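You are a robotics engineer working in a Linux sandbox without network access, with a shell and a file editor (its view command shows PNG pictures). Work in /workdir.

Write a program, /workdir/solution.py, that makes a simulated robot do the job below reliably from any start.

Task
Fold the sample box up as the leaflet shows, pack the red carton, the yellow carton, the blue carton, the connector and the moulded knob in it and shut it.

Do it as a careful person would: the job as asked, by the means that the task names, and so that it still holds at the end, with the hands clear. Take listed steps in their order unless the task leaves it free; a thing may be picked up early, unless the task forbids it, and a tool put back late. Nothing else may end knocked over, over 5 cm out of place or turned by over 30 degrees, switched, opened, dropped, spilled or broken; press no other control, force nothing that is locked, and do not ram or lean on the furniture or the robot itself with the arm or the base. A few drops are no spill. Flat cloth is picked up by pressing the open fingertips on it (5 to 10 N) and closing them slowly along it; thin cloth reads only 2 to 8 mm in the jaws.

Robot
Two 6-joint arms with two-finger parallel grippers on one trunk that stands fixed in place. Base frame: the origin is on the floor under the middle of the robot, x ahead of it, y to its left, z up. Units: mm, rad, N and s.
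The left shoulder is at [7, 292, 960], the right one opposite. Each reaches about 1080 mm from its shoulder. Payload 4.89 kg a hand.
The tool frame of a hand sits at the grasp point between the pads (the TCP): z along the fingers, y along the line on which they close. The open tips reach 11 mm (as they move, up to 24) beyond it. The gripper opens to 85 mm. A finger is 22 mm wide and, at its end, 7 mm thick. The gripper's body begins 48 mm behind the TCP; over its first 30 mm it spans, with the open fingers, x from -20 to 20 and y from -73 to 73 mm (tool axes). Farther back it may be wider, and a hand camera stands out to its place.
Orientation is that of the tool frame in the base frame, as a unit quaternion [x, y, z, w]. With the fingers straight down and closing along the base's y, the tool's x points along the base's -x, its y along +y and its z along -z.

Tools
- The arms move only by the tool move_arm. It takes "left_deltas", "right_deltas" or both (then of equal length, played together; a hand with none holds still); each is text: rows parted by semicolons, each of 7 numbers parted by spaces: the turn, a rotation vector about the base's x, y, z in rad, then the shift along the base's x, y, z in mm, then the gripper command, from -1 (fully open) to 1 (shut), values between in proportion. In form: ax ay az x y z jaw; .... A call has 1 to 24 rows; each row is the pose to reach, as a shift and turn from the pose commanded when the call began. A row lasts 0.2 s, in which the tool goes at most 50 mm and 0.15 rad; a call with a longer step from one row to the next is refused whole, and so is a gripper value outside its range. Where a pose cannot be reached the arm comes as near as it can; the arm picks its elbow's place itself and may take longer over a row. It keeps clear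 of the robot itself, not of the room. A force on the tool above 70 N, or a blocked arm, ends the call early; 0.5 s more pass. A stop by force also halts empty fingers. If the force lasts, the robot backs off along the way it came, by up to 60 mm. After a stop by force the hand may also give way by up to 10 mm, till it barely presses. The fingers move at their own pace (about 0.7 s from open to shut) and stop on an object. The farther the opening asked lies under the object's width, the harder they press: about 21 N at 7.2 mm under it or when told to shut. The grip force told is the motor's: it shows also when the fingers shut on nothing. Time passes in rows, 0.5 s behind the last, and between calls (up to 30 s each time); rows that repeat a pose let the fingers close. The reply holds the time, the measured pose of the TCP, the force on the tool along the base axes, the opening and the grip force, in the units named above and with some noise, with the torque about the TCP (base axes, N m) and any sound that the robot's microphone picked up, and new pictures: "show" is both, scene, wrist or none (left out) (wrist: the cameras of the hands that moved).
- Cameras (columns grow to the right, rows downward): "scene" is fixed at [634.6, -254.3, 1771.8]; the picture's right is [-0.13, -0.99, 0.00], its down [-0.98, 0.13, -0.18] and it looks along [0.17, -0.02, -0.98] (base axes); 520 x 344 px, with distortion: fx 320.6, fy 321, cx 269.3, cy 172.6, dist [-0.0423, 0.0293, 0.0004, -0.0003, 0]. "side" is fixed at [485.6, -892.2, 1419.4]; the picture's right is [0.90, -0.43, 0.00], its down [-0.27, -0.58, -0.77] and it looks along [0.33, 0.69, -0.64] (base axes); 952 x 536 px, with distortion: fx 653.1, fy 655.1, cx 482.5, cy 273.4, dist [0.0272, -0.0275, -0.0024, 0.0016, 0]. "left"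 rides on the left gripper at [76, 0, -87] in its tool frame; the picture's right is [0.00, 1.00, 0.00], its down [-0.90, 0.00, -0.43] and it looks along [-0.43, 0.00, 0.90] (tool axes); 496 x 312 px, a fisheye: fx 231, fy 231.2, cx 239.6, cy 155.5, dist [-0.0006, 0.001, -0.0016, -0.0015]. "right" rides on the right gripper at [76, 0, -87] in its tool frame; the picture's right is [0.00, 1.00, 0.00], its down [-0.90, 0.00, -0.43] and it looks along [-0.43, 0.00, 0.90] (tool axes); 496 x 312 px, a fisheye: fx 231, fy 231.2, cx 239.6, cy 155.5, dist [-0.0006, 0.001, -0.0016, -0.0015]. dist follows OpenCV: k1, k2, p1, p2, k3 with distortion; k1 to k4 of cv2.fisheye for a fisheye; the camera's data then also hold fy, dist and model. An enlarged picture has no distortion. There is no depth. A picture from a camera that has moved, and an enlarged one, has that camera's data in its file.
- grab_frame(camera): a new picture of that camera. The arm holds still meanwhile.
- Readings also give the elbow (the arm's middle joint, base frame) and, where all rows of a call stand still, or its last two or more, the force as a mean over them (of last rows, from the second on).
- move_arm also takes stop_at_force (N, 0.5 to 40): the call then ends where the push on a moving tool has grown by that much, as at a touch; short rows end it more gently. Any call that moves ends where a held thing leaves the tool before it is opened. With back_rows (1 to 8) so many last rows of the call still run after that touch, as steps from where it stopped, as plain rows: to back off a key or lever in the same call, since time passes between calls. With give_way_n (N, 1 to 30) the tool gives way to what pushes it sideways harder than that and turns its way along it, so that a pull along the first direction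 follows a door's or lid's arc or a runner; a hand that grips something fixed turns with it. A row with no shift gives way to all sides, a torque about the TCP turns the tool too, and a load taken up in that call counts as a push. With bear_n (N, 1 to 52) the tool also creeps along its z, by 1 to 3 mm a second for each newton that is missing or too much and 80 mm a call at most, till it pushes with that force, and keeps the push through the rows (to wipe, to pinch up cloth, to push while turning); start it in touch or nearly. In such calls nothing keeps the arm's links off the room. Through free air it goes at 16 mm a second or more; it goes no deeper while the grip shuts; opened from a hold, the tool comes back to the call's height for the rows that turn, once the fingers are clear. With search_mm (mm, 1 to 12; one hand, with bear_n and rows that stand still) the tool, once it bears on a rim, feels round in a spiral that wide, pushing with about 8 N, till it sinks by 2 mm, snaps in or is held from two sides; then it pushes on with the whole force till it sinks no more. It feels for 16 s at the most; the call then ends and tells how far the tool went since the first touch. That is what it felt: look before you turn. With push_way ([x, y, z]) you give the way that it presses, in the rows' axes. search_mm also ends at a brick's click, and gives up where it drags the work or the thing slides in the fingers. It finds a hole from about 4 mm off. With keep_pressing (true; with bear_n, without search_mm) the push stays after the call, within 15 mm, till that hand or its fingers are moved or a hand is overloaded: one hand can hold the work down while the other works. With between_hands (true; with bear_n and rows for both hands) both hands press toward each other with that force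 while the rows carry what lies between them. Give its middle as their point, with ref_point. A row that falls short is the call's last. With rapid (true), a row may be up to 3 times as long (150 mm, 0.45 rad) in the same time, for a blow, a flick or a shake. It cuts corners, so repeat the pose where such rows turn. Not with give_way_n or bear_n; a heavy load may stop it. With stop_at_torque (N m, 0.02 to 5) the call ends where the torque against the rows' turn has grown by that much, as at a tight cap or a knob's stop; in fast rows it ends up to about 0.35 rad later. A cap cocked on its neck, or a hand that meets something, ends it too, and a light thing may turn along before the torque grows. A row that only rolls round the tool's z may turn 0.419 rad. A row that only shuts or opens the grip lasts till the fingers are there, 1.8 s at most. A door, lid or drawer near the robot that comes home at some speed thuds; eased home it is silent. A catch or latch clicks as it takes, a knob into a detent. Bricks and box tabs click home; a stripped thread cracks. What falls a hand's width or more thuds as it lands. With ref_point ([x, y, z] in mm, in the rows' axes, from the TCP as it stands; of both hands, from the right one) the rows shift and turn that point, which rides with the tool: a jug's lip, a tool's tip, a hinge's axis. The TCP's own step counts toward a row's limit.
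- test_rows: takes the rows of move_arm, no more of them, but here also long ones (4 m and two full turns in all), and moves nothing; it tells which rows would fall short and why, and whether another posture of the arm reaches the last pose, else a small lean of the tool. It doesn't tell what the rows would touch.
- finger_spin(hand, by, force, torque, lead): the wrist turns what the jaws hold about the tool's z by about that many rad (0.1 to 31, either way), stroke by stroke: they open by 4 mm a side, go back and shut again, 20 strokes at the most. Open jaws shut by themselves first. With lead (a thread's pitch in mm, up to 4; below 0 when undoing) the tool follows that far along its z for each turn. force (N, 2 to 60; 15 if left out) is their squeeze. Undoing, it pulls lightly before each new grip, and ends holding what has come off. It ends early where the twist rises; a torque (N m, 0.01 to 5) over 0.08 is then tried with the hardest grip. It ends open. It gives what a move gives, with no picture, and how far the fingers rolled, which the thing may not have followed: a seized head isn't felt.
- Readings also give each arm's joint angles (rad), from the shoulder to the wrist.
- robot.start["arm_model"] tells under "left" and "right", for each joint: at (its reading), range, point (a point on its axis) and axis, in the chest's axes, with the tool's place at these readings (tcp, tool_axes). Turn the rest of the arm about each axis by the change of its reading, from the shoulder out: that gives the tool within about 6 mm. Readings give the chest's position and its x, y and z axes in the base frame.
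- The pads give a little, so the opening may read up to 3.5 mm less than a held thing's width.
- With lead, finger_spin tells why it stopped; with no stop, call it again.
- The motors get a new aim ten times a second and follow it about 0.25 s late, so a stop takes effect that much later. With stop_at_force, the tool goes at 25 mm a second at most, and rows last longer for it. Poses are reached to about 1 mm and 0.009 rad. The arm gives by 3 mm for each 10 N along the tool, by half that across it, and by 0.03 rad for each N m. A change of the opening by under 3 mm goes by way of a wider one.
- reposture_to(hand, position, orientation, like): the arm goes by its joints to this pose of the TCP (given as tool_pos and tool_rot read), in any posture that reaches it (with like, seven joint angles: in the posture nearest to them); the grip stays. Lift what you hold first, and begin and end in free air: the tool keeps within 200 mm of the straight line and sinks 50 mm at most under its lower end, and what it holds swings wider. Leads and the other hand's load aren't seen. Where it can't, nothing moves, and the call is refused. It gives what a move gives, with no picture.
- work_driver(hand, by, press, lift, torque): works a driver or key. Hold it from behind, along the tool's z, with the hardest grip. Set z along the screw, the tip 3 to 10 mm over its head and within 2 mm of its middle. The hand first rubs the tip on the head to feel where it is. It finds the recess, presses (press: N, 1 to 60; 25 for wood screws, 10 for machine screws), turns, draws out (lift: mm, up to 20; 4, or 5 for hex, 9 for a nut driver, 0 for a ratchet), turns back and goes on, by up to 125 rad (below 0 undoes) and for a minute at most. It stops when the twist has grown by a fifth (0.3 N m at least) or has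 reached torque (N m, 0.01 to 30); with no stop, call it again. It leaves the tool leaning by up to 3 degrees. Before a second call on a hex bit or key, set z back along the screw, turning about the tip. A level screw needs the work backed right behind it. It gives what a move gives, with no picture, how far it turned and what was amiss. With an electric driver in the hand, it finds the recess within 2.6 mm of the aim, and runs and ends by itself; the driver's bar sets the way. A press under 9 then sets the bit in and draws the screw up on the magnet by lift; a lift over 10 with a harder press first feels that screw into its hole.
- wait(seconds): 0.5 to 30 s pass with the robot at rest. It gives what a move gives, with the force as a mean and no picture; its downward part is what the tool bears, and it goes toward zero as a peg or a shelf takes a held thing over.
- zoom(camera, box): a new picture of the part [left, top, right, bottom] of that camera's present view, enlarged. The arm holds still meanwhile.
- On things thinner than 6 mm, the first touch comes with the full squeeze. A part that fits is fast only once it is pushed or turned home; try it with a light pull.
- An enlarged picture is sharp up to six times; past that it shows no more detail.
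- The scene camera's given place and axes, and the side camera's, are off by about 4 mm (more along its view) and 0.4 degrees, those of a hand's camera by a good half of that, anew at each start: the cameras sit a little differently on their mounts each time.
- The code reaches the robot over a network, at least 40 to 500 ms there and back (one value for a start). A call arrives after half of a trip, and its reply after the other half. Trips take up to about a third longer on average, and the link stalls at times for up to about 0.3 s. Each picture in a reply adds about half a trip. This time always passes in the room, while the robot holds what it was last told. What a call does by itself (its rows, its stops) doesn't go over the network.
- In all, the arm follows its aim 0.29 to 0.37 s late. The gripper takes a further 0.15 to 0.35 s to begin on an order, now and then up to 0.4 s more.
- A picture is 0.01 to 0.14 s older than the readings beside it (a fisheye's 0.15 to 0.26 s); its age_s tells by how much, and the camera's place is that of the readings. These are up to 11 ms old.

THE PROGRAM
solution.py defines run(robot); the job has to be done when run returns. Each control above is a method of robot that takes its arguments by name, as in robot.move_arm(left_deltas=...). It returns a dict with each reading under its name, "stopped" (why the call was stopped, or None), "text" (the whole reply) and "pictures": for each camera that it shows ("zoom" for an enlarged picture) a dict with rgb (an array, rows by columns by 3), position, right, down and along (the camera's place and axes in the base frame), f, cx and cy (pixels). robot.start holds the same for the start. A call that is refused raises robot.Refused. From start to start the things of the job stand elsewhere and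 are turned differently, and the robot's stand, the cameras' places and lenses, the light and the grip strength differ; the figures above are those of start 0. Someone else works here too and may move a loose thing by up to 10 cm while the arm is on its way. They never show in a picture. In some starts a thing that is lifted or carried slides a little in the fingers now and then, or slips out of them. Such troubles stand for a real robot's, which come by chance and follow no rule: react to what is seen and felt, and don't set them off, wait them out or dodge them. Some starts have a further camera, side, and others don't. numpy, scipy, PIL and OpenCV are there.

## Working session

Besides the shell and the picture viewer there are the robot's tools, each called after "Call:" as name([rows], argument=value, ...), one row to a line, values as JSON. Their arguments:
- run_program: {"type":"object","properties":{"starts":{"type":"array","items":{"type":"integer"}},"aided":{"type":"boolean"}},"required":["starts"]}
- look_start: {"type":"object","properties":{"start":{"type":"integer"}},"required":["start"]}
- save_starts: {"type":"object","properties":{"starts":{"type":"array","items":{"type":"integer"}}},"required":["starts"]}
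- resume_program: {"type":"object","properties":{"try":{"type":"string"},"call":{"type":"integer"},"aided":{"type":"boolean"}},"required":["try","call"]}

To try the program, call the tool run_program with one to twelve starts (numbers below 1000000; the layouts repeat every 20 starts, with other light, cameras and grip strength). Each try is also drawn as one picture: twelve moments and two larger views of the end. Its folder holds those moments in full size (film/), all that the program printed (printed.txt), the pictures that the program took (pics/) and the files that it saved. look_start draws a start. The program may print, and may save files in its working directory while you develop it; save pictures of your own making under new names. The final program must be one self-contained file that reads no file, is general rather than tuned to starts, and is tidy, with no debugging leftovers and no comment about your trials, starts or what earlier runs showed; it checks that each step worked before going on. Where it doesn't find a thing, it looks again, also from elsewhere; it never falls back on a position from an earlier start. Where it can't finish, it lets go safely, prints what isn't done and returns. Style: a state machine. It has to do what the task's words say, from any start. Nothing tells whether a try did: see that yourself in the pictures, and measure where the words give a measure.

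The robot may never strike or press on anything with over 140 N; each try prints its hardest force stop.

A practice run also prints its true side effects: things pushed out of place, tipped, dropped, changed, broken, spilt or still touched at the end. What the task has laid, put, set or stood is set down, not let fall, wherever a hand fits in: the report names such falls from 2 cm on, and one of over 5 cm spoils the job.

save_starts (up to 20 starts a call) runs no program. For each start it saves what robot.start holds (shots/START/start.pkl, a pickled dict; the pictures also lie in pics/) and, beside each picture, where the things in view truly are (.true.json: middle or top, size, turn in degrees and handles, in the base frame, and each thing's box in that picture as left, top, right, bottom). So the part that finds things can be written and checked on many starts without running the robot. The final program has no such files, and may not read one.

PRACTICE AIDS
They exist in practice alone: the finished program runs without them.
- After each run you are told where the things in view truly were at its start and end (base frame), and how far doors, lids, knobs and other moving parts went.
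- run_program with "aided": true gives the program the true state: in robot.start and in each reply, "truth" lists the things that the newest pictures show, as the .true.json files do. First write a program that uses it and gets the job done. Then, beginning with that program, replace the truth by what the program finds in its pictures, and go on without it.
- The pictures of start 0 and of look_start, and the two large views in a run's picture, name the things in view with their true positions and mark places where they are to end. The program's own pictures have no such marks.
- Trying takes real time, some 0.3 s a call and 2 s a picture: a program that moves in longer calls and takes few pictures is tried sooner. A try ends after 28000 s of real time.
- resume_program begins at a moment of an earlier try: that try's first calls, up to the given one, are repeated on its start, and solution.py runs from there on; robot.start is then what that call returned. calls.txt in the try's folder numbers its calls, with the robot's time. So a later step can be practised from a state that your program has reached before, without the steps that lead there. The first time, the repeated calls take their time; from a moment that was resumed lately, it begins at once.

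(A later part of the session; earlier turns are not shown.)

```bash
cd /workdir && cat src/model.py; cat dev/hooks.py; cat b.sh bx.sh lg.sh mk.sh; ls runs | tail -20
```

```text
# ---------------------------------------------------------------- the box and the things to pack

CARD = 3.0


def mirrored(half):
    return half + [(-u, v) for u, v in reversed(half)]


def blank_panels():
    """Each panel of the flat blank: its parent, a point of its crease, the way it runs from there, its outline."""
    panels = {
        'floor': (None, (0, 0), (0, 1), mirrored([(86.5, -64), (86.5, 64)])),
        'front': ('floor', (0, -64), (0, -1), mirrored([(88.3, -105), (88.3, -64)])),
        'top': ('front', (0, -105), (0, -1), mirrored([(84.5, -111.7), (84.5, -105)])),
        'inner': ('top', (0, -111.7), (0, -1), mirrored([(30.5, -149.6), (33, -152.5), (63, -152.5), (65.5, -149.6),
                                                         (81.7, -149.6), (84, -111.7)])),
        'back': ('floor', (0, 64), (0, 1), mirrored([(86.8, 64), (86.8, 105)])),
        'lid': ('back', (0, 105), (0, 1), mirrored([(83.3, 105), (83.3, 223)])),
        'tuck': ('lid', (0, 223), (0, 1), mirrored([(77.2, 223), (67.3, 256)]))}
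    for s in (1, -1):
        flip = lambda outline: [(s * u, v) for u, v in outline[::s]]
        panels['side', s] = ('floor', (86.5 * s, 0), (s, 0), flip([(86.5, -61.5), (127.8, -61.5), (127.8, 61.5),
                                                                   (86.5, 61.5)]))
        panels['ear', s, -1] = (('side', s), (0, -60.7), (0, -1), flip([(90.3, -113), (116, -113), (126.2, -92.7),
                                                                        (126.2, -60.7), (90.3, -60.7)]))
        panels['ear', s, 1] = (('side', s), (0, 60.7), (0, 1), flip([(90.3, 60.7), (126.2, 60.7), (126.2, 91),
                                                                     (116.5, 109.4), (90.3, 109.4)]))
        panels['wing', s] = ('lid', (81.8 * s, 0), (s, 0), flip([(81.8, 111.5), (89.5, 112.6), (95.5, 117), (103, 125),
                                                                 (109, 134.7), (115.2, 148.3), (115.2, 204), (81.8, 217)]))
    return panels


PANELS = blank_panels()
# The creases that stay as they are once the front wall's tabs are home.
LOCKED = {name: 89.0 for name in [('side', 1), ('side', -1), ('ear', 1, -1), ('ear', -1, -1), 'front', 'top', 'inner']}


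class Box(Frame):
    """The sample box: the frame of its floor (v points to the lid) and the angle of each crease."""

    def __init__(self, origin, yaw, folds=None):
        super().__init__(origin, yaw)
        self.folds = {name: 0.0 for name in PANELS} | (folds or {})

    @property
    def locked(self):
        return all(self.folds[name] == angle for name, angle in LOCKED.items())

    @property
    def lid_slope(self):
        """0 while the lid lies flat and open, 180 when it is shut."""
        return self.folds['back'] + self.folds['lid']

    def at(self, frame):
        return Box(frame.origin, frame.yaw, self.folds)

    def folded(self, folds):
        return Box(self.origin, self.yaw, self.folds | folds)

    def placements(self):
        """For each panel, the turn and shift that take its flat mid-plane to where it is now."""
        placed = {None: (self.R, self.point(0, 0, CARD / 2))}
        for name, (parent, crease, run, _) in PANELS.items():
            (c, s), out, crease = planar(self.folds[name]), np.array([*run, 0.0]), np.array([*crease, 0.0])
            fold = np.eye(3) + (c - 1) * (np.outer(out, out) + np.outer(UP, UP)) \
                + s * (np.outer(UP, out) - np.outer(out, UP))
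            R, t = placed[parent]
            placed[name] = (R @ fold, t + R @ (crease - fold @ crease))
        del placed[None]
        return placed

    def outlines(self, offset=0.0):
        return {name: np.array([(u, v, offset) for u, v in PANELS[name][3]]) @ R.T + t
                for name, (R, t) in self.placements().items()}

    def corners(self):
        return np.concatenate(list(self.outlines().values()))


SIZES = {'red carton': (42, 30, 17), 'yellow carton': (42, 30, 17), 'blue carton': (42, 30, 17),
         'connector': (46, 18, 17), 'moulded knob': (32, 32, 16)}


class Thing(Frame):
    """One of the things to pack, as it lies: u runs along its longer level side."""

    def __init__(self, name, origin, yaw, size=None):
        super().__init__(origin, yaw)
        self.name, self.size, self.round = name, size or SIZES[name], 'knob' in name

    def at(self, frame):
        return Thing(self.name, frame.origin, frame.yaw, self.size)

    def corners(self):
        a, b, height = self.size
        ring = [planar(k * 22.5) * a / 2 for k in range(16)] if self.round else rectangle(a, b)
        return np.array([self.point(u, v, z) for z in (0, height) for u, v in ring])

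    def footprint(self):
        return self.corners()[:16 if self.round else 4]

    def rim(self):
        top = self.footprint() + UP * self.size[2]
        return np.concatenate([top + (np.roll(top, 1, 0) - top) * k / 6 for k in range(6)])


def rectangle(length, width):
    return [(-length / 2, -width / 2), (length / 2, -width / 2), (length / 2, width / 2), (-length / 2, width / 2)]

# ---- development only
import pickle,time,traceback
np.set_printoptions(precision=1,suppress=True,linewidth=220)
LOG=open('log.txt','w')
def log(*a):
    print(*a,file=LOG); LOG.flush()
TRUTH={}; COUNT=[0]; JOB=[None]; SHOT=[0]
OPT=globals().get('OPT',{})
def note(r):
    for t in r.get('truth') or []: TRUTH[t['name']]=dict(t,call=COUNT[0])
SHORT={('side',-1):('left side','Ls'),('side',1):('right side','Rs'),('ear',-1,-1):('left front ear','LF'),('ear',1,-1):('right front ear','RF'),('ear',-1,1):('left back ear','LB'),('ear',1,1):('right back ear','RB'),'front':('front wall','fw'),'top':('wall top','wt'),'inner':('inner wall','iw'),'back':('back wall','bw'),'lid':('lid','lid'),'tuck':('lid flap','tk'),('wing',-1):('left lid wing','Lw'),('wing',1):('right lid wing','Rw')}
def true_box():
    t=TRUTH.get('sample box')
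    if not t: return None
    f={k:TRUTH['sample box '+n]['now'] for k,(n,_) in SHORT.items() if 'sample box '+n in TRUTH}
    B=Box([*t['centre'][:2],740],t['yaw'],f)
    if 'sample box lid' in TRUTH:
        q=B.local(TRUTH['sample box lid']['pivot']); B.folds['back']=np.degrees(np.arctan2(q[2]-1.5,q[1]-64))*(TRUTH['sample box lid']['call']>=t['call'])
    return B
def angles(B): return ' '.join('%s%.0f'%(v[1],B.folds[k]) for k,v in SHORT.items() if abs(B.folds[k])>2)
_call=Arms.call
def _logged(s,name,**k):
    r=_call(s,name,**k); COUNT[0]+=1; note(r)
    if 't' in r:
        hs=[h for h in HANDS if h+'_deltas' in k] or HANDS
        extra=[l for l in r['text'].split('\n') if not l.startswith(('t:','left_','right_','chest','left joints','right joints','stopped in','truth'))]
        B=true_box()
        log(COUNT[0],name[:4],'t',r['t'],*[f"{h[0]} p{s.pose(h,min(85,s.width(h))).tip} F{np.array(s.reading[h+'_wrist_force'])} w{s.width(h)} q6 {np.degrees(s.reading[h+'_joint angles'][6]):.0f}" for h in hs],(r['stopped'] or '')[:150],*[e[:200] for e in extra],'|',angles(B) if B else '')
    return r
Arms.call=_logged
def dump(kind,views,**more):
    SHOT[0]+=1
    pickle.dump(dict(kind=kind,call=COUNT[0],pictures=[(v.camera,v.picture) for v in views],truth=dict(TRUTH),job=state_of(JOB[0]),**more),open('v%03d_%s.pkl'%(SHOT[0],kind),'wb'))
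def plain(x):
    if isinstance(x,(Frame,Pose)): return ('@',type(x).__name__,{k:plain(v) for k,v in vars(x).items()})
    if type(x) is dict: return {k:plain(v) for k,v in x.items()}
    return x
def unplain(x):
    if isinstance(x,tuple) and len(x)==3 and isinstance(x[0],str) and x[0]=='@':
        o=object.__new__(globals()[x[1]]); o.__dict__.update({k:unplain(v) for k,v in x[2].items()}); return o
    if type(x) is dict: return {k:unplain(v) for k,v in x.items()}
    return x
def state_of(j): return {k:plain(v) for k,v in vars(j).items() if k not in('arms','scene')}
def box_error(B):
    T=true_box()
    return 'err %s %.1f z%.1f | seen %s | true %s'%(T.local(B.origin)[:2],wrap(B.yaw-T.yaw),B.origin[2],angles(B),angles(T)) if T else 'at %s %.1f | seen %s'%(B.origin,B.yaw,angles(B))
_read_box=read_box
def read_box(views,box,unsure):
    dump('look',views); t0=time.process_time()
    B,q=_read_box(views,box,unsure); T=true_box()
    log('##',COUNT[0],'look v%d q%.2f'%(SHOT[0],q),box_error(B),'cpu%.1f'%(time.process_time()-t0))
    if OPT.get('help') and T:
        if apart(T.origin,B.origin)>3 or abs(wrap(T.yaw-B.yaw))>1.5: B=B.at(Frame([*T.origin[:2],B.origin[2]],T.yaw)); log('## HELP pose')
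        bad={k:T.folds[k] for k in SHORT if abs(T.folds[k]-B.folds[k])>20 and not(B.locked and k in LOCKED) and abs(T.folds[k])<170 and TRUTH.get('sample box '+SHORT[k][0] if k!='back' else 'sample box lid',{}).get('call',-9)>=COUNT[0]-1}
        if bad: B=B.folded(bad); log('## HELP folds',bad)
        q=1
    return B,q
_has_moved=has_moved
def has_moved(views,box):
    dump('guard',views); T=true_box(); g=max(min(cover([v],t)-cover([v],box) for v in views) for t in nudged(box,12))
    r=_has_moved(views,box)
    log('##',COUNT[0],'guard v%d gain %.0f'%(SHOT[0],g),'MOVED' if r else 'ok','true shift',box.local(T.origin)[:2] if T else '')
    return r
_find_edge=find_edge
def find_edge(*a):
    q,E=_find_edge(*a); log('## edge q%.2f'%q,E.origin[:2],'%.1f'%E.yaw); return q,E
_fit_box=fit_box
def fit_box(views,box,loose=None,mounts=None,**k):
    if mounts: dump('calib',views)
    B,q=_fit_box(views,box,loose,mounts,**k)
    if mounts:
        log('## calib q%.2f'%q,box_error(B),{c:np.round(m,2).tolist() for c,m in mounts.items()})
        if OPT.get('help'): q=1
    return B,q
def thing_error(t):
    T=TRUTH.get(t.name)
    return '%s %s size %s '%(t.name,t.origin,t.size)+('err %s %.0f tilt %s'%((t.origin-T['centre'])[:2],0 if t.round else wrap(t.yaw-T['yaw'],180),T['tilt']) if T else '')
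_search_thing=search_thing; _fit_thing=fit_thing; DEPTH=[0]
def helped(q,t,name):
    T=TRUTH.get(name)
    if OPT.get('help') and T and (t is None or q<0.3 or apart(t.origin,T['centre'])>5 or t.size!=SIZES[name] or (not t.round and abs(wrap(t.yaw-T['yaw'],180))>10)):
        log('## HELP thing'); return 1,Thing(name,[*T['centre'][:2],T['foot_top_z'][0]],T['yaw'])
    return q,t
def search_thing(view,name,places):
    dump('search',[view],name=name,places=places[::max(1,len(places)-1),::max(1,places.shape[1]-1)]); DEPTH[0]+=1
    q,t=_search_thing(view,name,places); DEPTH[0]-=1
    log('##',COUNT[0],'search v%d %s q%.2f'%(SHOT[0],view.camera,q),thing_error(t) if t else name+' none')
    return helped(q,t,name)
def fit_thing(view,guess,span):
    q,t=_fit_thing(view,guess,span)
    if DEPTH[0]: return q,t
    dump('fit',[view],guess=plain(guess)); log('##',COUNT[0],'fit v%d q%.2f'%(SHOT[0],q),thing_error(t))
    return helped(q,t,guess.name)
class Halt(Exception): pass
def wrap_state(name):
    f=getattr(Job,name)
    def g(s):
        if name==OPT.get('until'): raise Halt()
        JOB[0]=s; pickle.dump((name,state_of(s),{h:vars(p) for h,p in s.arms.aim.items()}),open('s%03d_%s.pkl'%(COUNT[0],name),'wb'))
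        log('## ---- call',COUNT[0],'t%.0f'%s.arms.reading['t'],name,*(['edge',s.edge.origin,'%.1f'%s.edge.yaw,s.ends] if name in('calibrate','make_room') else []))
        try:
            if OPT.get('scene') and name!=OPT.get('was') and name not in('find','calibrate','make_room'):
                v=s.overview(); dump('scene',[v]); q,B=search_box(v,s.box,200); log('## scene q%.2f'%q,box_error(B)[:30])
            OPT['was']=name
            return f(s)
        except Exception as e:
            log('## SETBACK',repr(e)[:300],[x.lineno for x in traceback.extract_tb(e.__traceback__)])
            if not isinstance(e,(Setback,s.arms.robot.Refused)): log(traceback.format_exc())
            OPT['setbacks']=OPT.get('setbacks',9)-1
            if OPT['setbacks']<0: raise Halt()
            raise
    setattr(Job,name,g)
for _n in STEPS: wrap_state(_n)
_run=run
def run(robot):
    note(robot.start)
    if 'resume' in OPT:
        name,st,aims=pickle.loads(OPT['resume']); COUNT[0]=OPT['call']
        robot.start.setdefault('arm_model',{h:{'point':[(60,y,0)]} for h,y in(('left',420),('right',-420))})
        def init(s,robot):
            s.arms=Arms(robot); s.doubted=None; s.tries=Counter(); s.__dict__.update(unplain(st)); s.box=s.box.folded(LOCKED if st.get('locked') else {}); s.last_look=None
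            for h in HANDS: s.arms.aim[h].width=aims[h]['width']; s.arms.aim[h].asked=aims[h]['asked']; s.arms.settle(h)
        Job.__init__=init; Job.find=lambda s:name
    try: _run(robot)
    except Halt: pass
    log('## end call',COUNT[0],'t%.0f'%JOB[0].arms.reading['t'])
#!/bin/bash
# ./b.sh "OPT dict" [state pickle to resume]
cd /workdir
python3 - "$1" "$2" > dev/opt.py <<'P'
import sys,os
print('OPT='+sys.argv[1])
if sys.argv[2]: print('OPT.update(call=%d,resume=%r)'%(int(os.path.basename(sys.argv[2])[1:4]),open(sys.argv[2],'rb').read()))
P
./mk.sh src/motion.py src/model.py src/vision.py src/paths.py src/job.py dev/opt.py dev/hooks.py
#!/bin/bash
# ./bx.sh "OPT dict" extra.py [state]
cd /workdir; ./b.sh "$1" "$3"; cat $2 >> solution.py; python3 -c "import ast;ast.parse(open('solution.py').read())"
#!/bin/bash
cd /workdir; for d in $(ls -d runs/*|tail -${1:-1}); do echo $d; python3 dev/brief.py $d/log.txt; done; date
#!/bin/bash
cd /workdir; cat "$@" > solution.py; python3 -c "import ast;ast.parse(open('solution.py').read())"
042_start16
042_start17
042_start18
042_start19
042_start8
042_start9
043_start102
044_start200
044_start201
044_start202
044_start203
044_start204
044_start205
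044_start206
044_start207
044_start209
044_start210
044_start217
044_start222
045_start222
```

```bash
cd /workdir && cat src/vision.py; head -c 9000 runs/045_start222/log.txt; ls runs/045_start222 runs/045_start222/film
```

```text
# ---------------------------------------------------------------- seeing

class View:
    """A picture with its camera. Colours are relative to the table's; mount corrects the camera's given pose."""

    def __init__(self, camera, picture, mount, table_points):
        self.camera, self.picture = camera, picture
        self.remount(mount)
        rgb = picture['rgb'].astype(np.float32) + 1
        self.size = np.array(rgb.shape[1::-1])
        self.colour = rgb / self.table_colour(rgb, table_points)
        self.brightness = self.colour.max(2)
        red, green, blue = self.colour.transpose(2, 0, 1)
        self.brown = red - blue
        self.card = np.clip(np.minimum(self.brown, 4 * (red - green) + 0.1) / (self.brightness + 0.1) / 0.25, 0, 1)
        self.evidence = (2 * self.card - 1) * (self.brightness > 0.25)

    def remount(self, mount):
        given = np.array([self.picture[k] for k in ('right', 'down', 'along')], float)
        self.position = self.picture['position'] + mount[:3] @ given
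        self.axes = Rotation.from_rotvec(np.radians(mount[3:])).as_matrix() @ given

    def table_colour(self, rgb, table_points):
        pixels = self.pixels(table_points)
        pixels = pixels[self.shows(pixels)].astype(int)
        colours = rgb[pixels[:, 1], pixels[:, 0]] if len(pixels) > 30 else rgb[::4, ::4].reshape(-1, 3)
        colours = colours[colours[:, 1] > 0.7 * np.percentile(colours[:, 1], 90)]
        warmth = np.log(colours[:, 0] / colours[:, 2])
        return np.median(colours[warmth < np.percentile(warmth, 15) + 0.15], 0)

    def pixels(self, points):
        x, y, z = np.moveaxis((np.asarray(points, float) - self.position) @ self.axes.T, -1, 0)
        lens, k = self.picture, self.picture.get('dist', np.zeros(5))
        if lens.get('model') == 'fisheye':
            r = np.hypot(x, y) + 1e-9
            angle = np.minimum(np.arctan2(r, z), 1.5)
            scale = angle * np.polyval([*k[3::-1], 1], angle ** 2) / r
            a, b = x * scale, y * scale
        else:
            a, b = np.clip(x / np.maximum(z, 1), -2, 2), np.clip(y / np.maximum(z, 1), -2, 2)
            r2 = a * a + b * b
            scale = np.polyval([k[4], k[1], k[0], 1], r2)
            a, b = (a * scale + 2 * k[2] * a * b + k[3] * (r2 + 2 * a * a),
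                    b * scale + 2 * k[3] * a * b + k[2] * (r2 + 2 * b * b))
        return np.stack([lens['f'] * a + lens['cx'], lens.get('fy', lens['f']) * b + lens['cy']], -1)

    def shows(self, pixels, margin=2):
        return ((pixels >= margin) & (pixels <= self.size - 1 - margin)).all(-1)

    def onto_table(self, points, height):
        """Where the lines of sight through these points meet the table top."""
        rays = points - self.position
        return self.position + rays * ((height - self.position[2]) / rays[..., 2:])

    def silhouette(self, box):
        mask = np.zeros(self.size[::-1], np.uint8)
        for offset in (-CARD / 2, CARD / 2):
            for outline in box.outlines(offset).values():
                ends = np.roll(outline, -1, 0)
                points = (outline[:, None] + (ends - outline)[:, None] * np.arange(6)[:, None] / 6).reshape(-1, 3)
                cv2.fillPoly(mask, [np.round(self.pixels(points) * 16).astype(np.int32)], 1, shift=4)
        return mask.astype(np.float32)

    def response(self, name):
        """How much each pixel looks like the named thing, from 0 to 1."""
        red, green, blue = self.colour.transpose(2, 0, 1)
        if 'knob' in name:
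            around = cv2.morphologyEx(self.brightness, cv2.MORPH_CLOSE, np.ones((65, 65), np.uint8))
            grey = np.clip(2 - 8 * (self.brightness - self.colour.min(2)) / (self.brightness + 0.25), 0, 1)
            dark = np.clip((0.85 - self.brightness / around) / 0.4, 0, 1) * grey
            # The fingers are dark too, but belong to far larger patches.
            patches = ndimage.label((dark > 0.75) | (self.brightness < 0.2))[0]
            large = (np.bincount(patches.ravel()) > 4000)[patches] & (patches > 0)
            return dark * ~ndimage.binary_dilation(large, iterations=4)
        amount = {'red carton': np.minimum(red - green, red + blue - 2 * green),
                  'yellow carton': 1.5 * np.minimum(green - blue - 1.8 * (red - green), red - blue),
                  'blue carton': np.minimum(blue - green, red + blue - 2 * green),
                  'connector': green - np.maximum(red, blue)}[name]
        return np.clip(amount / (self.brightness + 0.15) / 0.25, 0, 1)


def sample(image, pixels):
    values = ndimage.map_coordinates(image, [pixels[..., 1].ravel(), pixels[..., 0].ravel()], order=1)
    return values.reshape(pixels.shape[:-1])


def grid(frame, us, vs, z=0.0):
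    """Points of a frame; rows go with v, columns with u."""
    u, v = np.meshgrid(us, vs)
    return frame.origin + np.stack([u, v, np.full(u.shape, z)], -1) @ frame.R.T


def search_box(view, box, span, trust=0.0):
    """The pose near the given one at which the box's silhouette best matches the card in the view;
    trust is what half a turn from the given pose costs."""
    cell, half = 5.0, 60
    steps = np.arange(-half - int(span / cell), half + int(span / cell) + 1) * cell
    seen = sample(view.card, view.pixels(grid(Frame(box.origin, 0), steps, steps))).astype(np.float32)
    best = (-1.0, box)
    for yaw in np.arange(0, 360, 4.0):
        mask = np.zeros((2 * half + 1,) * 2, np.uint8)
        for outline in Box(box.origin, yaw, box.folds).outlines().values():
            cells = (view.onto_table(outline, box.origin[2]) - box.origin)[:, :2] / cell + half
            cv2.fillPoly(mask, [np.round(cells).astype(np.int32)], 1)
        band = cv2.dilate(mask, np.ones((9, 9), np.uint8)) - mask
        template = (mask / mask.sum() - band / band.sum()).astype(np.float32)
        _, score, _, (column, row) = cv2.minMaxLoc(cv2.matchTemplate(seen, template, cv2.TM_CCORR))
        score -= trust * abs(wrap(yaw - box.yaw)) / 180
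        if score > best[0]:
            best = (score, Box(box.origin + [steps[column + half], steps[row + half], 0], yaw, box.folds))
    return best


def rim_points():
    """Points along the panels' outlines: their panel, their flat place and the outward direction there."""
    owners, places, outward = [], [], []
    for index, (_, _, _, outline) in enumerate(PANELS.values()):
        outline = np.array(outline, float)
        sense = np.sign(cv2.contourArea(outline.astype(np.float32), True))
        for a, b in zip(outline, np.roll(outline, -1, 0)):
            count = int(np.linalg.norm(b - a) / 6)
            for k in range(count):
                owners.append(index)
                places.append([*(a + (b - a) * (k + 1) / (count + 1)), 0])
                outward.append(unit([b[1] - a[1], a[0] - b[0], 0]) * sense)
    return np.array(owners), np.array(places), np.array(outward)


RIM_OWNERS, RIM_PLACES, RIM_OUTWARD = rim_points()


def placed_rim(box, chosen, places):
    turns, shifts = (np.array(x)[RIM_OWNERS[chosen]] for x in zip(*box.placements().values()))
    return np.einsum('nij,nj->ni', turns, places) + shifts


class EdgeMatch:
    """The points of the box's rim that a view should show against the background, and where it does show them."""

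    def __init__(self, view, box, reach):
        self.view, every = view, np.arange(len(RIM_OWNERS))
        at = lambda shift: view.pixels(placed_rim(box, every, RIM_PLACES + shift))
        middle = at(0)
        along = at(np.cross(UP, RIM_OUTWARD)) - middle
        normal = along[:, ::-1] * [1, -1] / np.linalg.norm(along, axis=1, keepdims=True)
        mask = view.silhouette(box)
        thickness = np.abs(((at(UP * CARD) - middle) * normal).sum(1))
        beyond = lambda sign: sum(sample(mask, middle + sign * normal * (thickness[:, None] / 2 + d)) for d in (2, 4))
        normal *= np.where(beyond(1) > beyond(-1), -1, 1)[:, None]
        free = (beyond(1) < 0.3) & (beyond(-1) > 1.7) & view.shows(middle, reach + 3)

        # The card's face ends at its nearer rim; its cut edge, where seen, is darker and counts in part.
        world = placed_rim(box, every, RIM_PLACES)
        near = np.sign(((placed_rim(box, every, RIM_PLACES + UP) - world) * (view.position - world)).sum(1))
        cut_seen = ((at(UP * near[:, None]) - middle) * normal).sum(1) < 0
        places = RIM_PLACES + UP * (near * CARD * np.where(cut_seen, 0.5 - CUT_SHARE, 0.5))[:, None]
        expected = view.pixels(placed_rim(box, every, places))

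        offsets = np.arange(-reach - 3, reach + 3.01, 0.5)
        line = expected[:, None] + normal[:, None] * offsets[:, None]
        drop = -ndimage.gaussian_filter1d(sample(view.brown, line), 1.6, axis=1, order=1, mode='nearest')
        card, light = sample(view.card, line), sample(view.brightness, line)
        plausible = (card[:, :-12] > 0.5) & (card[:, 12:] < 0.4) & (light[:, 12:] > 0.25)
        peak = np.argmax(drop[:, 6:-6] * plausible / (1 + (offsets[6:-6] / reach) ** 2), 1)
        before, top, after = (drop[every, peak + k] for k in (5, 6, 7))
        found = free & plausible[every, peak] & (top > 0.012) & (top >= before) & (top >= after)
        shift = offsets[peak + 6] + 0.25 * (before - after) / np.minimum(before - 2 * top + after, -1e-9)

        hidden = ((sample(view.brightness, expected + 3 * normal) < 0.25)
                  | (sample(view.brightness, expected - 3 * normal) < 0.4))
        self.expected = np.flatnonzero(free & ~hidden | found)
        self.chosen, self.places, self.normal = every[found], places[found], normal[found]
        self.seen = (expected + normal * shift[:, None])[found]
        self.spread = np.hypot(0.35, 0.25 * thickness * cut_seen)[found]

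    def errors(self, box):
        """The distance of each edge found from the model's, in units of its uncertainty."""
        pixels = self.view.pixels(placed_rim(box, self.chosen, self.places))
        return ((pixels - self.seen) * self.normal).sum(1) / self.spread


CUT_SHARE = 0.3


def fit_box(views, box, loose=None, mounts=None, height=0.01, reaches=(14, 7, 4, 3)):
    """Fits the box's pose and its loose creases (name: uncertainty) to the edges in the views, and with mounts also
    the cameras' poses. Returns the box and the share of its rim that is where it should be."""
    loose, cameras, start = loose or {}, sorted({v.camera for v in views}) if mounts else [], box
    spreads = np.array([50, 50, 30, height, *loose.values(),
                        *np.ravel([MOUNT_SPREAD[c] for c in cameras])])

    def apply(values):
        x, y, yaw, z, *rest = values * spreads
        for camera, mount in zip(cameras, np.reshape(rest[len(loose):], (-1, 6))):
            mounts[camera] = mount
            for view in views:
                if view.camera == camera:
                    view.remount(mount)
        return Box(start.origin + [x, y, z], start.yaw + yaw,
                   start.folds | {name: start.folds[name] + change for name, change in zip(loose, rest)})

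    def errors(values, matches):
        trial = apply(values)
        return np.concatenate([m.errors(trial) for m in matches])

    values = np.zeros(len(spreads))
    for reach in reaches:
        matches = [EdgeMatch(view, apply(values), reach) for view in views]
        for scale in (2.0 * reach, reach, 0.5 * reach):
            now = errors(values, matches)
            slopes = np.array([errors(values + step, matches) - now for step in np.eye(len(values)) * 1e-4]).T / 1e-4
            weights = 0.25 / (1 + (now / scale) ** 2) ** 2
            values = values - np.linalg.solve(slopes.T * weights @ slopes + np.eye(len(values)),
                                              slopes.T @ (weights * now) + values)
    agreeing = (np.abs(errors(values, matches)) < 3).sum()
    return apply(values), agreeing / max(40, sum(len(m.expected) for m in matches))


MOUNT_SPREAD = {'left': (2, 2, 3, 0.25, 0.25, 0.25), 'right': (2, 2, 3, 0.25, 0.25, 0.25),
                'scene': (4, 4, 6, 0.4, 0.4, 0.4)}


def edge_strength(view, frame, us, vs):
    """For each v, how much darker it gets across the line along u, going toward smaller v."""
    pixels = view.pixels(grid(frame, us, vs))
    light = ndimage.gaussian_filter1d(np.log(sample(view.colour[..., 1], pixels) + 0.1), 1, axis=0, order=1)
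    clear = ndimage.minimum_filter1d(view.shows(pixels), 9, axis=0) & (ndimage.maximum_filter1d(sample(view.card, pixels), 7, axis=0) < 0.5)
    return (np.clip(light, -0.04, 0.04) * clear).sum(1) / np.maximum(clear.sum(1), len(us) / 2) / 0.04


def find_edge(views, frame, turns, us, vs):
    """The table edge that runs most nearly along the frame's u, as a frame on it whose v points onto the table."""
    strength = np.array([sum(edge_strength(view, Frame(frame.origin, frame.yaw + t), us, vs) for view in views)
                         for t in turns]) / len(views)
    row, column = np.unravel_index(np.argmax(strength), strength.shape)
    weights = np.clip(strength - 0.8 * strength.max(), 0, None)
    weights *= (lambda labels: labels == labels[row, column])(ndimage.label(weights > 0)[0])
    turned = Frame(frame.origin, frame.yaw + weights.sum(1) @ turns / weights.sum())
    return strength.max(), Frame(turned.point(0, weights.sum(0) @ vs / weights.sum()), turned.yaw)


def find_side(view, edge, sign):
    """How far the table reaches along its front edge, to the right (sign 1) or left (sign -1)."""
    distances = np.arange(-650, -140, 3.0)
    strength = edge_strength(view, Frame(edge.point(0, 200), edge.yaw + 90 * sign), np.arange(-180, 181, 6.0),
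                             distances)
    strong = np.flatnonzero(strength > max(0.45, 0.6 * strength.max()))
    return -sign * distances[strong[-1] if len(strong) else 0]


def outline_score(view, response, thing, offsets):
    """How well the thing's outline, shifted by each offset, lies on the edge of the response."""
    hull = cv2.convexHull(view.pixels(thing.corners()).astype(np.float32))[:, 0]
    sides = np.roll(hull, -1, 0) - hull
    lengths = np.linalg.norm(sides, axis=1)
    run = (np.arange(40) + 0.5) / 40 * lengths.sum()
    side = np.searchsorted(np.cumsum(lengths), run)
    points = hull[side] + sides[side] * (1 - (np.cumsum(lengths)[side] - run) / lengths[side])[:, None]
    normals = sides[side][:, ::-1] * [1, -1] / lengths[side, None]
    middle = thing.point(0, 0, thing.size[2] / 2)
    points = points + (view.pixels(middle + offsets) - view.pixels(middle))[:, None]
    gap = max(1.0, lengths.sum() / 130)
    return np.clip(sample(response, points - gap * normals) - sample(response, points + gap * normals), 0, 1).mean(1)


def fit_thing(view, guess, span):
    """The best pose of a thing near the guess, lying on any of its faces, and how well it fits."""
    response, (a, b, c) = view.response(guess.name), SIZES[guess.name]
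    best = (-1.0, guess)
    for size, trust in [((a, b, c), 1.0)] + ([] if b < c + 2 or guess.round else [((a, c, b), 0.9), ((b, c, a), 0.9)]):
        thing, step, turns = Thing(guess.name, guess.origin, guess.yaw, size), span / 6, np.arange(-90, 90, 15.0)
        for count in (6, 3, 3):
            offsets = grid(Frame((0, 0, 0), 0), *[np.arange(-count, count + 1) * step] * 2).reshape(-1, 3)
            turns = turns[:1] * 0 if guess.round else turns
            scores = np.array([outline_score(view, response, thing.at(Frame(thing.origin, thing.yaw + t)), offsets)
                               for t in turns])
            row, column = np.unravel_index(np.argmax(scores), scores.shape)
            thing = thing.at(Frame(thing.origin + offsets[column], thing.yaw + turns[row]))
            step, turns = step / 2.5, np.arange(-3, 4) * (turns[-1] - turns[0]) / max(len(turns) - 1, 1) / 3
        best = max(best, (scores.max() * trust, thing), key=lambda x: x[0])
    return best


def search_thing(view, name, places):
    """The best match for the named thing among a grid of places on the table."""
    pixels = view.pixels(places + UP * 10)
    seen = sample(view.response(name), pixels)
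    if 'carton' in name:
        # A label covers all but the rim of a carton's top.
        seen = ndimage.grey_closing(seen, 7)
    blobs = ndimage.gaussian_filter(seen, 3.5) - ndimage.gaussian_filter(seen, 7)
    peaks = np.argwhere((blobs == ndimage.maximum_filter(blobs, 11)) & (blobs > 0.01))
    peaks = sorted(peaks, key=lambda p: -blobs[p[0], p[1]])[:4]
    return max([fit_thing(view, Thing(name, places[row, column], 0), 15) for row, column in peaks],
               key=lambda x: x[0], default=(0.0, None))


def cover(views, box):
    """The pixels of card within the box's silhouettes, less those of anything else that is not dark."""
    return sum(float((view.silhouette(box) * view.evidence).sum()) for view in views)


def nudged(box, step):
    """The box, shifted by about this much in each direction and turned either way."""
    turned = [box.yaw + sign * step / 2.5 for sign in (1, -1)]
    return ([box.at(Frame(box.origin + step * level(box.yaw + way), box.yaw)) for way in range(0, 360, 45)]
            + [box.at(Frame(box.point(0, 40) - 40 * level(yaw + 90), yaw)) for yaw in turned])


def slide_box(views, box):
    """Slides the box to where its silhouettes cover the most card."""
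    for step in (24, 12, 6):
        for _ in range(8):
            best = max([box] + nudged(box, step), key=lambda trial: cover(views, trial))
            if best is box:
                break
            box = best
    return box


def has_moved(views, box):
    return any(all(cover([view], trial) > cover([view], box) for view in views) for trial in nudged(box, 12))


def fold_seen(views, box, name):
    """The angle of a crease at which the box's silhouettes cover the most card."""
    return max([box.folds[name], *np.arange(0, 121, 10.0)],
               key=lambda angle: cover(views, box.folded({name: angle})) - 1.5 * abs(angle - box.folds[name]))


def read_box(views, box, unsure):
    """The box as the views show it, given its likely pose and the creases whose angles are in doubt."""
    def refined(box):
        box = fit_box(views, box, reaches=(14, 7))[0]
        for name in unsure * (2 if 'lid' in unsure else 1):
            box = box.folded({name: fold_seen(views, box, name)})
        loose = {name: 8 if name in unsure else 2 for name, angle in box.folds.items()
                 if angle > 2 and not (box.locked and name in LOCKED)}
        return fit_box(views, box, loose, reaches=(7, 4, 3))

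    found = refined(box)
    return found if found[1] > 0.45 else max(found, refined(slide_box(views, box)), key=lambda fit: fit[1])
## ---- call 116 t334 back_wall
117 move t 335.5 l p[514.7 391.6 899.7] F[-0.3 -0.2 -0.1] w0.0 q6 -39 r p[666.2 238.2 898.9] F[-0.2  0.2 -0.3] w0.1 q6 -76  | 
## 117 look v1 q0.76 at [673.5 397.5 739.7] 134.7 | seen Ls89 Rs89 LF89 RF89 LB80 RB80 fw89 wt89 iw89 tk53 Lw91 Rw87 cpu0.2
118 move t 340.5 l p[717.1 439.  802.2] F[-0.3 -0.1  0.9] w26.1 q6 -58 r p[ 390.  -127.1 1020.9] F[-0.2  0.2 -0.8] w0.1 q6 24  | 
## 118 guard v2 gain -2438 ok true shift 
119 move t 343.5 l p[716.6 440.6 762.6] F[ 0.1  0.  -0.2] w9.4 q6 -59  | 
120 move t 345.6 l p[692.2 384.5 762.2] F[0.2 0.5 1.2] w9.4 q6 -77  | 
121 move t 347.9 l p[691.5 383.7 762. ] F[ 0.1  0.1 -0.5] w26.7 q6 -77  | 
122 move t 349.0 l p[691.1 381.5 844. ] F[0.1 0.6 0.1] w26.7 q6 -77  | 
## ---- call 122 t349 back_wall
123 move t 353.8 l p[451.8 383.2 906.4] F[-0.3  0.   0.5] w0.1 q6 -39 r p[602.9 224.  898.9] F[0.1 0.3 0.3] w0.1 q6 -74  | 
## 123 look v3 q0.75 at [635.6 361.7 739.7] 112.1 | seen Ls89 Rs89 LF89 RF89 LB80 RB80 fw89 wt89 iw89 tk53 Lw91 Rw87 cpu0.2
124 move t 358.8 l p[634.4 383.6 790.3] F[-1.4  0.  -0.9] w0.1 q6 -153 r p[539.8 198.2 800.2] F[ 0.9 -0.4  0.5] w0.1 q6 -33  | 
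## 124 guard v4 gain -2057 ok true shift 
125 move t 360.1 l p[633.3 383.2 751.7] F[ 0.3 -0.2  0.2] w0.1 q6 -153  | 
126 move t 362.0 l p[633.1 383.2 745.5] F[-8.6 -3.7 36.3] w0.1 q6 -153  | 
127 move t 363.7 r p[536.2 256.5 696. ] F[-0.2 -0.3 -0.3] w0.1 q6 -29  | 
128 move t 367.2 r p[586.7 274.4 795.3] F[-11.9 -14.5   3.4] w0.1 q6 -36  | 
129 wait t 370.8 l p[639.8 387.8 745.3] F[ 8.   7.2 36.4] w0.1 q6 -153 r p[587.7 274.6 795.5] F[ -9.3 -13.2   2.9] w0.1 q6 -36  | 
130 move t 372.3 r p[582.1 178.  833.1] F[-0.4  0.   0.3] w0.1 q6 -43  | 
131 move t 374.0 l p[633.4 383.3 909.3] F[ 0.7  0.1 -0.2] w0.1 q6 -152 r p[579.7 179.3 928.5] F[ 0.3 -0.6  0. ] w0.1 q6 -43  | 
## ---- call 131 t374 back_wall
132 move t 378.5 l p[479.4 391.3 928.7] F[-0.1 -0.1 -0.5] w0.1 q6 -40 r p[628.3 235.4 931.7] F[ 0.  -0.1 -0.5] w0.1 q6 -75  | 
## 132 look v5 q0.80 at [641.5 364.1 739.7] 116.9 | seen Ls89 Rs89 LF89 RF89 LB80 RB80 fw89 wt89 iw89 bw17 lid33 tk55 Lw91 Rw87 cpu0.5
133 move t 383.8 l p[695.8 391.9 800.8] F[-0.3  0.4 -0.2] w26.3 q6 -72 r p[ 394.2 -127.7 1020.7] F[-0.3  1.5 -0.4] w0.1 q6 24  | 
## 133 guard v6 gain -1975 ok true shift 
134 move t 386.4 l p[695.8 391.5 764.5] F[ 0.1 -0.6 -0.4] w9.8 q6 -73  | 
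135 move t 387.6 l p[691.2 381.2 765. ] F[-0.3  0.8  0.2] w9.8 q6 -77  | 
136 move t 390.2 l p[690.9 381.5 764.7] F[-0.2  0.3 -0.6] w26.4 q6 -77  | 
137 move t 391.7 l p[692.4 382.4 920.9] F[ 0.4 -0.6  0.2] w26.4 q6 -77  | 
## ---- call 137 t392 back_wall
138 move t 396.4 l p[476.2 389.1 917.8] F[-0.6 -0.1  0.1] w0.0 q6 -39 r p[630.2 235.  916.8] F[-0.6 -0.1  0.6] w0.1 q6 -75  | 
## 138 look v7 q0.77 at [635.2 359.5 739.7] 111.7 | seen Ls89 Rs89 LF89 RF89 LB80 RB80 fw89 wt89 iw89 bw17 lid33 tk55 Lw91 Rw87 cpu0.3
139 move t 401.7 l p[635.7 377.6 794. ] F[-0.7  0.2 -0.4] w0.0 q6 -153 r p[535.6 196.8 802.5] F[ 0.8 -0.5  0. ] w0.1 q6 -33  | 
## 139 guard v8 gain -1598 ok true shift 
140 move t 403.2 l p[630.8 381.  749.3] F[-0.1 -0.1  1.3] w0.0 q6 -153  | 
141 move t 405.2 l p[631.2 381.6 745.7] F[-8.9 -4.7 37.4] w0.0 q6 -153  | 
142 move t 407.7 r p[531.7 253.2 753.7] F[-0.1 -0.2  0.1] w0.1 q6 -29  | 
143 move t 411.2 r p[599.1 273.1 800.4] F[-14.2 -21.8   8.3] w0.1 q6 -36  | 
144 wait t 414.7 l p[638.2 390.7 745.5] F[13.  16.7 37.9] w0.0 q6 -153 r p[600.2 273.3 800.3] F[-11.  -21.4   7.6] w0.1 q6 -36  | 
145 move t 417.1 r p[588.1 178.  836.7] F[-0.1  0.   0.3] w0.1 q6 -43  | 
146 move t 418.9 l p[630.1 381.7 929.8] F[ 1.1 -0.5  0.1] w0.0 q6 -153 r p[586.6 178.3 953.8] F[ 0.2 -0.4 -0.1] w0.1 q6 -43  | 
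## ---- call 146 t419 back_wall
147 move t 423.4 l p[509.6 400.7 954.8] F[ 0.3  0.3 -0.5] w0.0 q6 -40 r p[658.2 247.6 953.5] F[ 0.2 -0.3  0.2] w0.1 q6 -76  | 
## 147 look v9 q0.77 at [642.1 363.6 739.7] 120.5 | seen Ls89 Rs89 LF89 RF89 LB80 RB80 fw89 wt89 iw89 bw20 lid35 tk54 Lw91 Rw87 cpu0.5
148 move t 428.7 l p[692.6 392.6 802.2] F[ 0.5 -0.5 -0.1] w26.0 q6 -69 r p[ 392.3 -130.6 1018.3] F[-0.3 -0.9  0. ] w0.1 q6 23  | 
## 148 guard v10 gain -1889 ok true shift 
149 move t 431.7 l p[693.6 395.8 764.1] F[-0.2 -0.9  0.3] w9.8 q6 -70  | 
150 move t 433.0 l p[689.8 382.6 765. ] F[-0.1  0.3  0.5] w9.8 q6 -77  | 
151 move t 435.5 l p[690.4 383.6 765.1] F[-0.2 -0.5  0.3] w26.5 q6 -77  | 
152 move t 437.0 l p[689.  386.9 930.3] F[ 0.3 -0.1 -0.6] w26.5 q6 -77  | 
## ---- call 152 t437 back_wall
153 move t 441.7 l p[487.7 387.5 924.8] F[-0.3 -0.6 -0.5] w0.0 q6 -39 r p[636.  237.7 929.6] F[ 0.  -0.3  0.4] w0.1 q6 -75  | 
## 153 look v11 q0.77 at [635.5 359.6 739.7] 111.8 | seen Ls89 Rs89 LF89 RF89 LB80 RB80 fw89 wt89 iw89 bw21 lid34 tk55 Lw92 Rw87 cpu0.2
154 move t 447.2 l p[630.1 380.2 796.1] F[-0.1 -0.4  0.5] w0.0 q6 -153 r p[536.1 193.  798.8] F[-0.5  0.1  0.2] w0.1 q6 -33  | 
## 154 guard v12 gain -1333 ok true shift 
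155 move t 448.8 l p[632.  380.9 751.2] F[ 0.  -0.5  0.1] w0.0 q6 -153  | 
156 move t 450.7 l p[632.1 381.  745.5] F[-8.9 -3.7 37.1] w0.0 q6 -153  | 
157 move t 452.9 r p[535.9 257.5 763.4] F[-0.5 -0.1 -0.6] w0.1 q6 -28  | 
158 move t 456.4 r p[600.7 277.3 804.1] F[-16.3 -23.3  12.7] w0.1 q6 -36  | 
159 wait t 459.9 l p[639.1 389.7 745.3] F[15.  18.7 36.3] w0.0 q6 -152 r p[602.  276.9 803.9] F[-12.6 -21.6  10.4] w0.1 q6 -36  | 
160 move t 461.4 r p[589.6 182.7 836.5] F[-0.5  0.2  0.5] w0.1 q6 -43  | 
161 move t 464.0 l p[631.2 379.7 929.5] F[ 0.1 -0.5  0.1] w0.0 q6 -152 r p[589.6 183.8 951.1] F[ 0.5 -0.6 -0.2] w0.1 q6 -43  | 
## ---- call 161 t464 back_wall
162 move t 468.6 l p[508.9 403.  955.8] F[-0.3 -0.5  0.7] w0.0 q6 -41 r p[660.9 245.9 957.5] F[ 0.1  0.6 -0.6] w0.1 q6 -76  | 
## 162 look v13 q0.68 at [642.8 364.3 739.7] 121.2 | seen Ls89 Rs89 LF89 RF89 LB80 RB80 fw89 wt89 iw89 bw25 lid34 tk55 Lw92 Rw87 cpu0.5
## ---- call 162 t469 pack
163 move t 473.9 r p[ 391.9 -130.3 1019.3] F[ 0.7 -0.1  0.3] w0.1 q6 23  | 
164 move t 477.4 l p[846.2 157.4 954.7] F[ 0.4 -0.2  0.8] w60.1 q6 -9  | 
## 164 search v14 left q0.56 red carton [876.4 149.6 739.7] size (42, 30, 17) 
## 164 fit v15 q0.56 red carton [876.4 149.6 739.7] size (42, 30, 17) 
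165 move t 482.0 l p[884.4 150.9 801.9] F[0.2 0.5 0. ] w50.1 q6 79  | 
## 165 fit v16 q0.71 red carton [875.4 151.  739.7] size (42, 30, 17) 
166 move t 483.6 l p[871.2 149.3 764.7] F[ 0.4  0.4 -0.5] w50.1 q6 78  | 
167 move t 485.3 l p[875.  151.8 745.1] F[-0.2 -0.6  1. ] w50.1 q6 77  | 
168 move t 487.0 l p[875.  152.  745.8] F[ 0.4 -0.1  2. ] w29.8 q6 78  | 
169 move t 492.5 l p[649.8 312.5 798. ] F[ 0.3 -0.9 -0.2] w29.8 q6 -61  | 
170 move t 493.9 l p[650.9 311.9 772.9] F[0.9 0.2 0.6] w29.8 q6 -61  | 
171 move t 496.2 l p[649.7 311.6 748.6] F[-0.1  0.6  0. ] w29.8 q6 -62 stopped in row 8 (left hand): the force on the tool changed by as much as was asked; the commanded pose now lies on the row's line, as far along as th | 
172 move t 498.1 l p[649.8 311.4 749.4] F[ 0.   0.2 -0.7] w38.3 q6 -62  | 
173 move t 499.8 l p[649.8 313.9 936.4] F[-0.1 -0.4 -0.3] w38.3 q6 -62  | 
## ---- call 173 t500 pack
174 move t 504.5 l p[501.4 388.6 934.2] F[ 0.3 -0.1 -0.2] w0.0 q6 -39 r p[653.6 237.7 933.4] F[ 0.   0.1 -0.7] w0.1 q6 -76  | 
## 174 look v17 q0.75 at [643.2 364.7 739.7] 121.1 | seen Ls89 Rs89 LF89 RF89 LB80 RB80 fw89 wt89 iw89 bw24 lid36 tk55 Lw92 Rw87 cpu0.2
175 move t 509.5 r p[ 389.5 -129.7 1022.8] F[-0.3  0.3  0.9] w0.1 q6 24  | 
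176 move t 511.6 l p[611.5 368.1 954.9] F[-0.1 -0.2 -0.1] w60.2 q6 -14  | 
## 176 search v18 left q0.72 red carton [649.5 311.7 742.7] size (42, 30, 17) 
## 176 fit v19 q0.72 red carton [649.6 311.7 742.7] size (42, 30, 17) 
177 move t 514.9 l p[889.5 309.5 954.5] F[ 0.8  0.6 -0.3] w60.2 q6 -9  | 
## 177 search v20 left q0.64 yellow carton [916.6 304.7 739.7] size (42, 30, 17) 
## 177 fit v21 q0.65 yellow carton [916.8 304.5 739.7] size (42, 30, 17) 
178 move t 517.9 l p[917.2 302.3 802.9] F[-0.2  0.7  0.6] w49.8 q6 19  | 
## 178 fit v22 q0.73 yellow carton [916.2 305.1 739.7] size (42, 30, 17) 
179 move t 519.5 l p[915.6 306.1 764.2] F[-0.3  0.8 -0.2] w49.8 q6 17  | 
180 move t 521.2 l p[915.9 305.4 744.8] F[ 0.4 -0.7 -0.5] w49.8 q6 17  | 
181 move t 522.9 l p[915.2 305.9 744.7] F[ 0.2  0.5 -0.4] w29.4 q6 17  | 
182 move t 527.0 l p[625.8 355.5 796.4] F[-0.1  0.4 -0.7] w29.4 q6 -66  | 
183 move t 528.3 l p[626.1 355.3 772.1] F[ 0.6 -0.3 -0.6] w29.4 q6 -66  | 
184 move t 530.7 l p[625.  353.6 747. ] F[0.1 0.2 0.8] w29.4 q6 -66 stopped in row 8 (left hand): the force on the tool changed by as much as was asked; the commanded pose now lies on the row's line, as far along as th | 
185 move t 532.6 l p[626.1 354.  746.5] F[-0.5 -0.8 -0.2] w38.4 q6 -66  | 
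186 move t 534.3 l p[627.  354.  935.5] F[ 0.1  0.8 -0.4] w38.4 q6 -66  | 
## ---- call 186 t534 pack
187 move t 539.0 l p[498.5 389.2 933.7] F[0.4 0.8 0.3] w0.0 q6 -39 r p[651.8 236.6 936.1] F[ 0.4 -0.3 -0.3] w0.1 q6 -76  | 
## 187 look v23 q0.77 at [643.8 364.5 739.7] 121.2 | seen Ls89 Rs89 LFruns/045_start222:
calls.txt
film
film.png
log.txt
pics
printed.txt
s116_back_wall.pkl
s122_back_wall.pkl
s131_back_wall.pkl
s137_back_wall.pkl
s146_back_wall.pkl
s152_back_wall.pkl
s161_back_wall.pkl
s162_pack.pkl
s173_pack.pkl
s186_pack.pkl
s199_pack.pkl
s213_pack.pkl
s226_pack.pkl
s229_shut.pkl
s235_shut.pkl
s254_shut.pkl
s258_shut.pkl
s264_shut.pkl
s268_shut.pkl
solution.py
v001_look.pkl
v002_guard.pkl
v003_look.pkl
v004_guard.pkl
v005_look.pkl
v006_guard.pkl
v007_look.pkl
v008_guard.pkl
v009_look.pkl
v010_guard.pkl
v011_look.pkl
v012_guard.pkl
v013_look.pkl
v014_search.pkl
v015_fit.pkl
v016_fit.pkl
v017_look.pkl
v018_search.pkl
v019_fit.pkl
v020_search.pkl
v021_fit.pkl
v022_fit.pkl
v023_look.pkl
v024_search.pkl
v025_fit.pkl
v026_search.pkl
v027_fit.pkl
v028_search.pkl
v029_fit.pkl
v030_fit.pkl
v031_look.pkl
v032_search.pkl
v033_fit.pkl
v034_search.pkl
v035_fit.pkl
v036_search.pkl
v037_fit.pkl
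v038_search.pkl
v039_fit.pkl
v040_fit.pkl
v041_look.pkl
v042_search.pkl
v043_fit.pkl
v044_search.pkl
v045_fit.pkl
v046_search.pkl
v047_fit.pkl
v048_search.pkl
v049_fit.pkl
v050_search.pkl
v051_fit.pkl
v052_fit.pkl
v053_look.pkl
v054_search.pkl
v055_fit.pkl
v056_search.pkl
v057_fit.pkl
v058_search.pkl
v059_fit.pkl
v060_search.pkl
v061_fit.pkl
v062_search.pkl
v063_fit.pkl
v064_look.pkl
v065_guard.pkl
v066_look.pkl
v067_guard.pkl
v068_look.pkl
v069_guard.pkl
v070_look.pkl
v071_guard.pkl
v072_look.pkl
v073_guard.pkl
v074_look.pkl
v075_guard.pkl

runs/045_start222/film:
00_0s.png
01_28s.png
02_79s.png
03_105s.png
04_135s.png
05_171s.png
06_246s.png
07_310s.png
08_388s.png
09_482s.png
10_666s.png
11_762s.png
```

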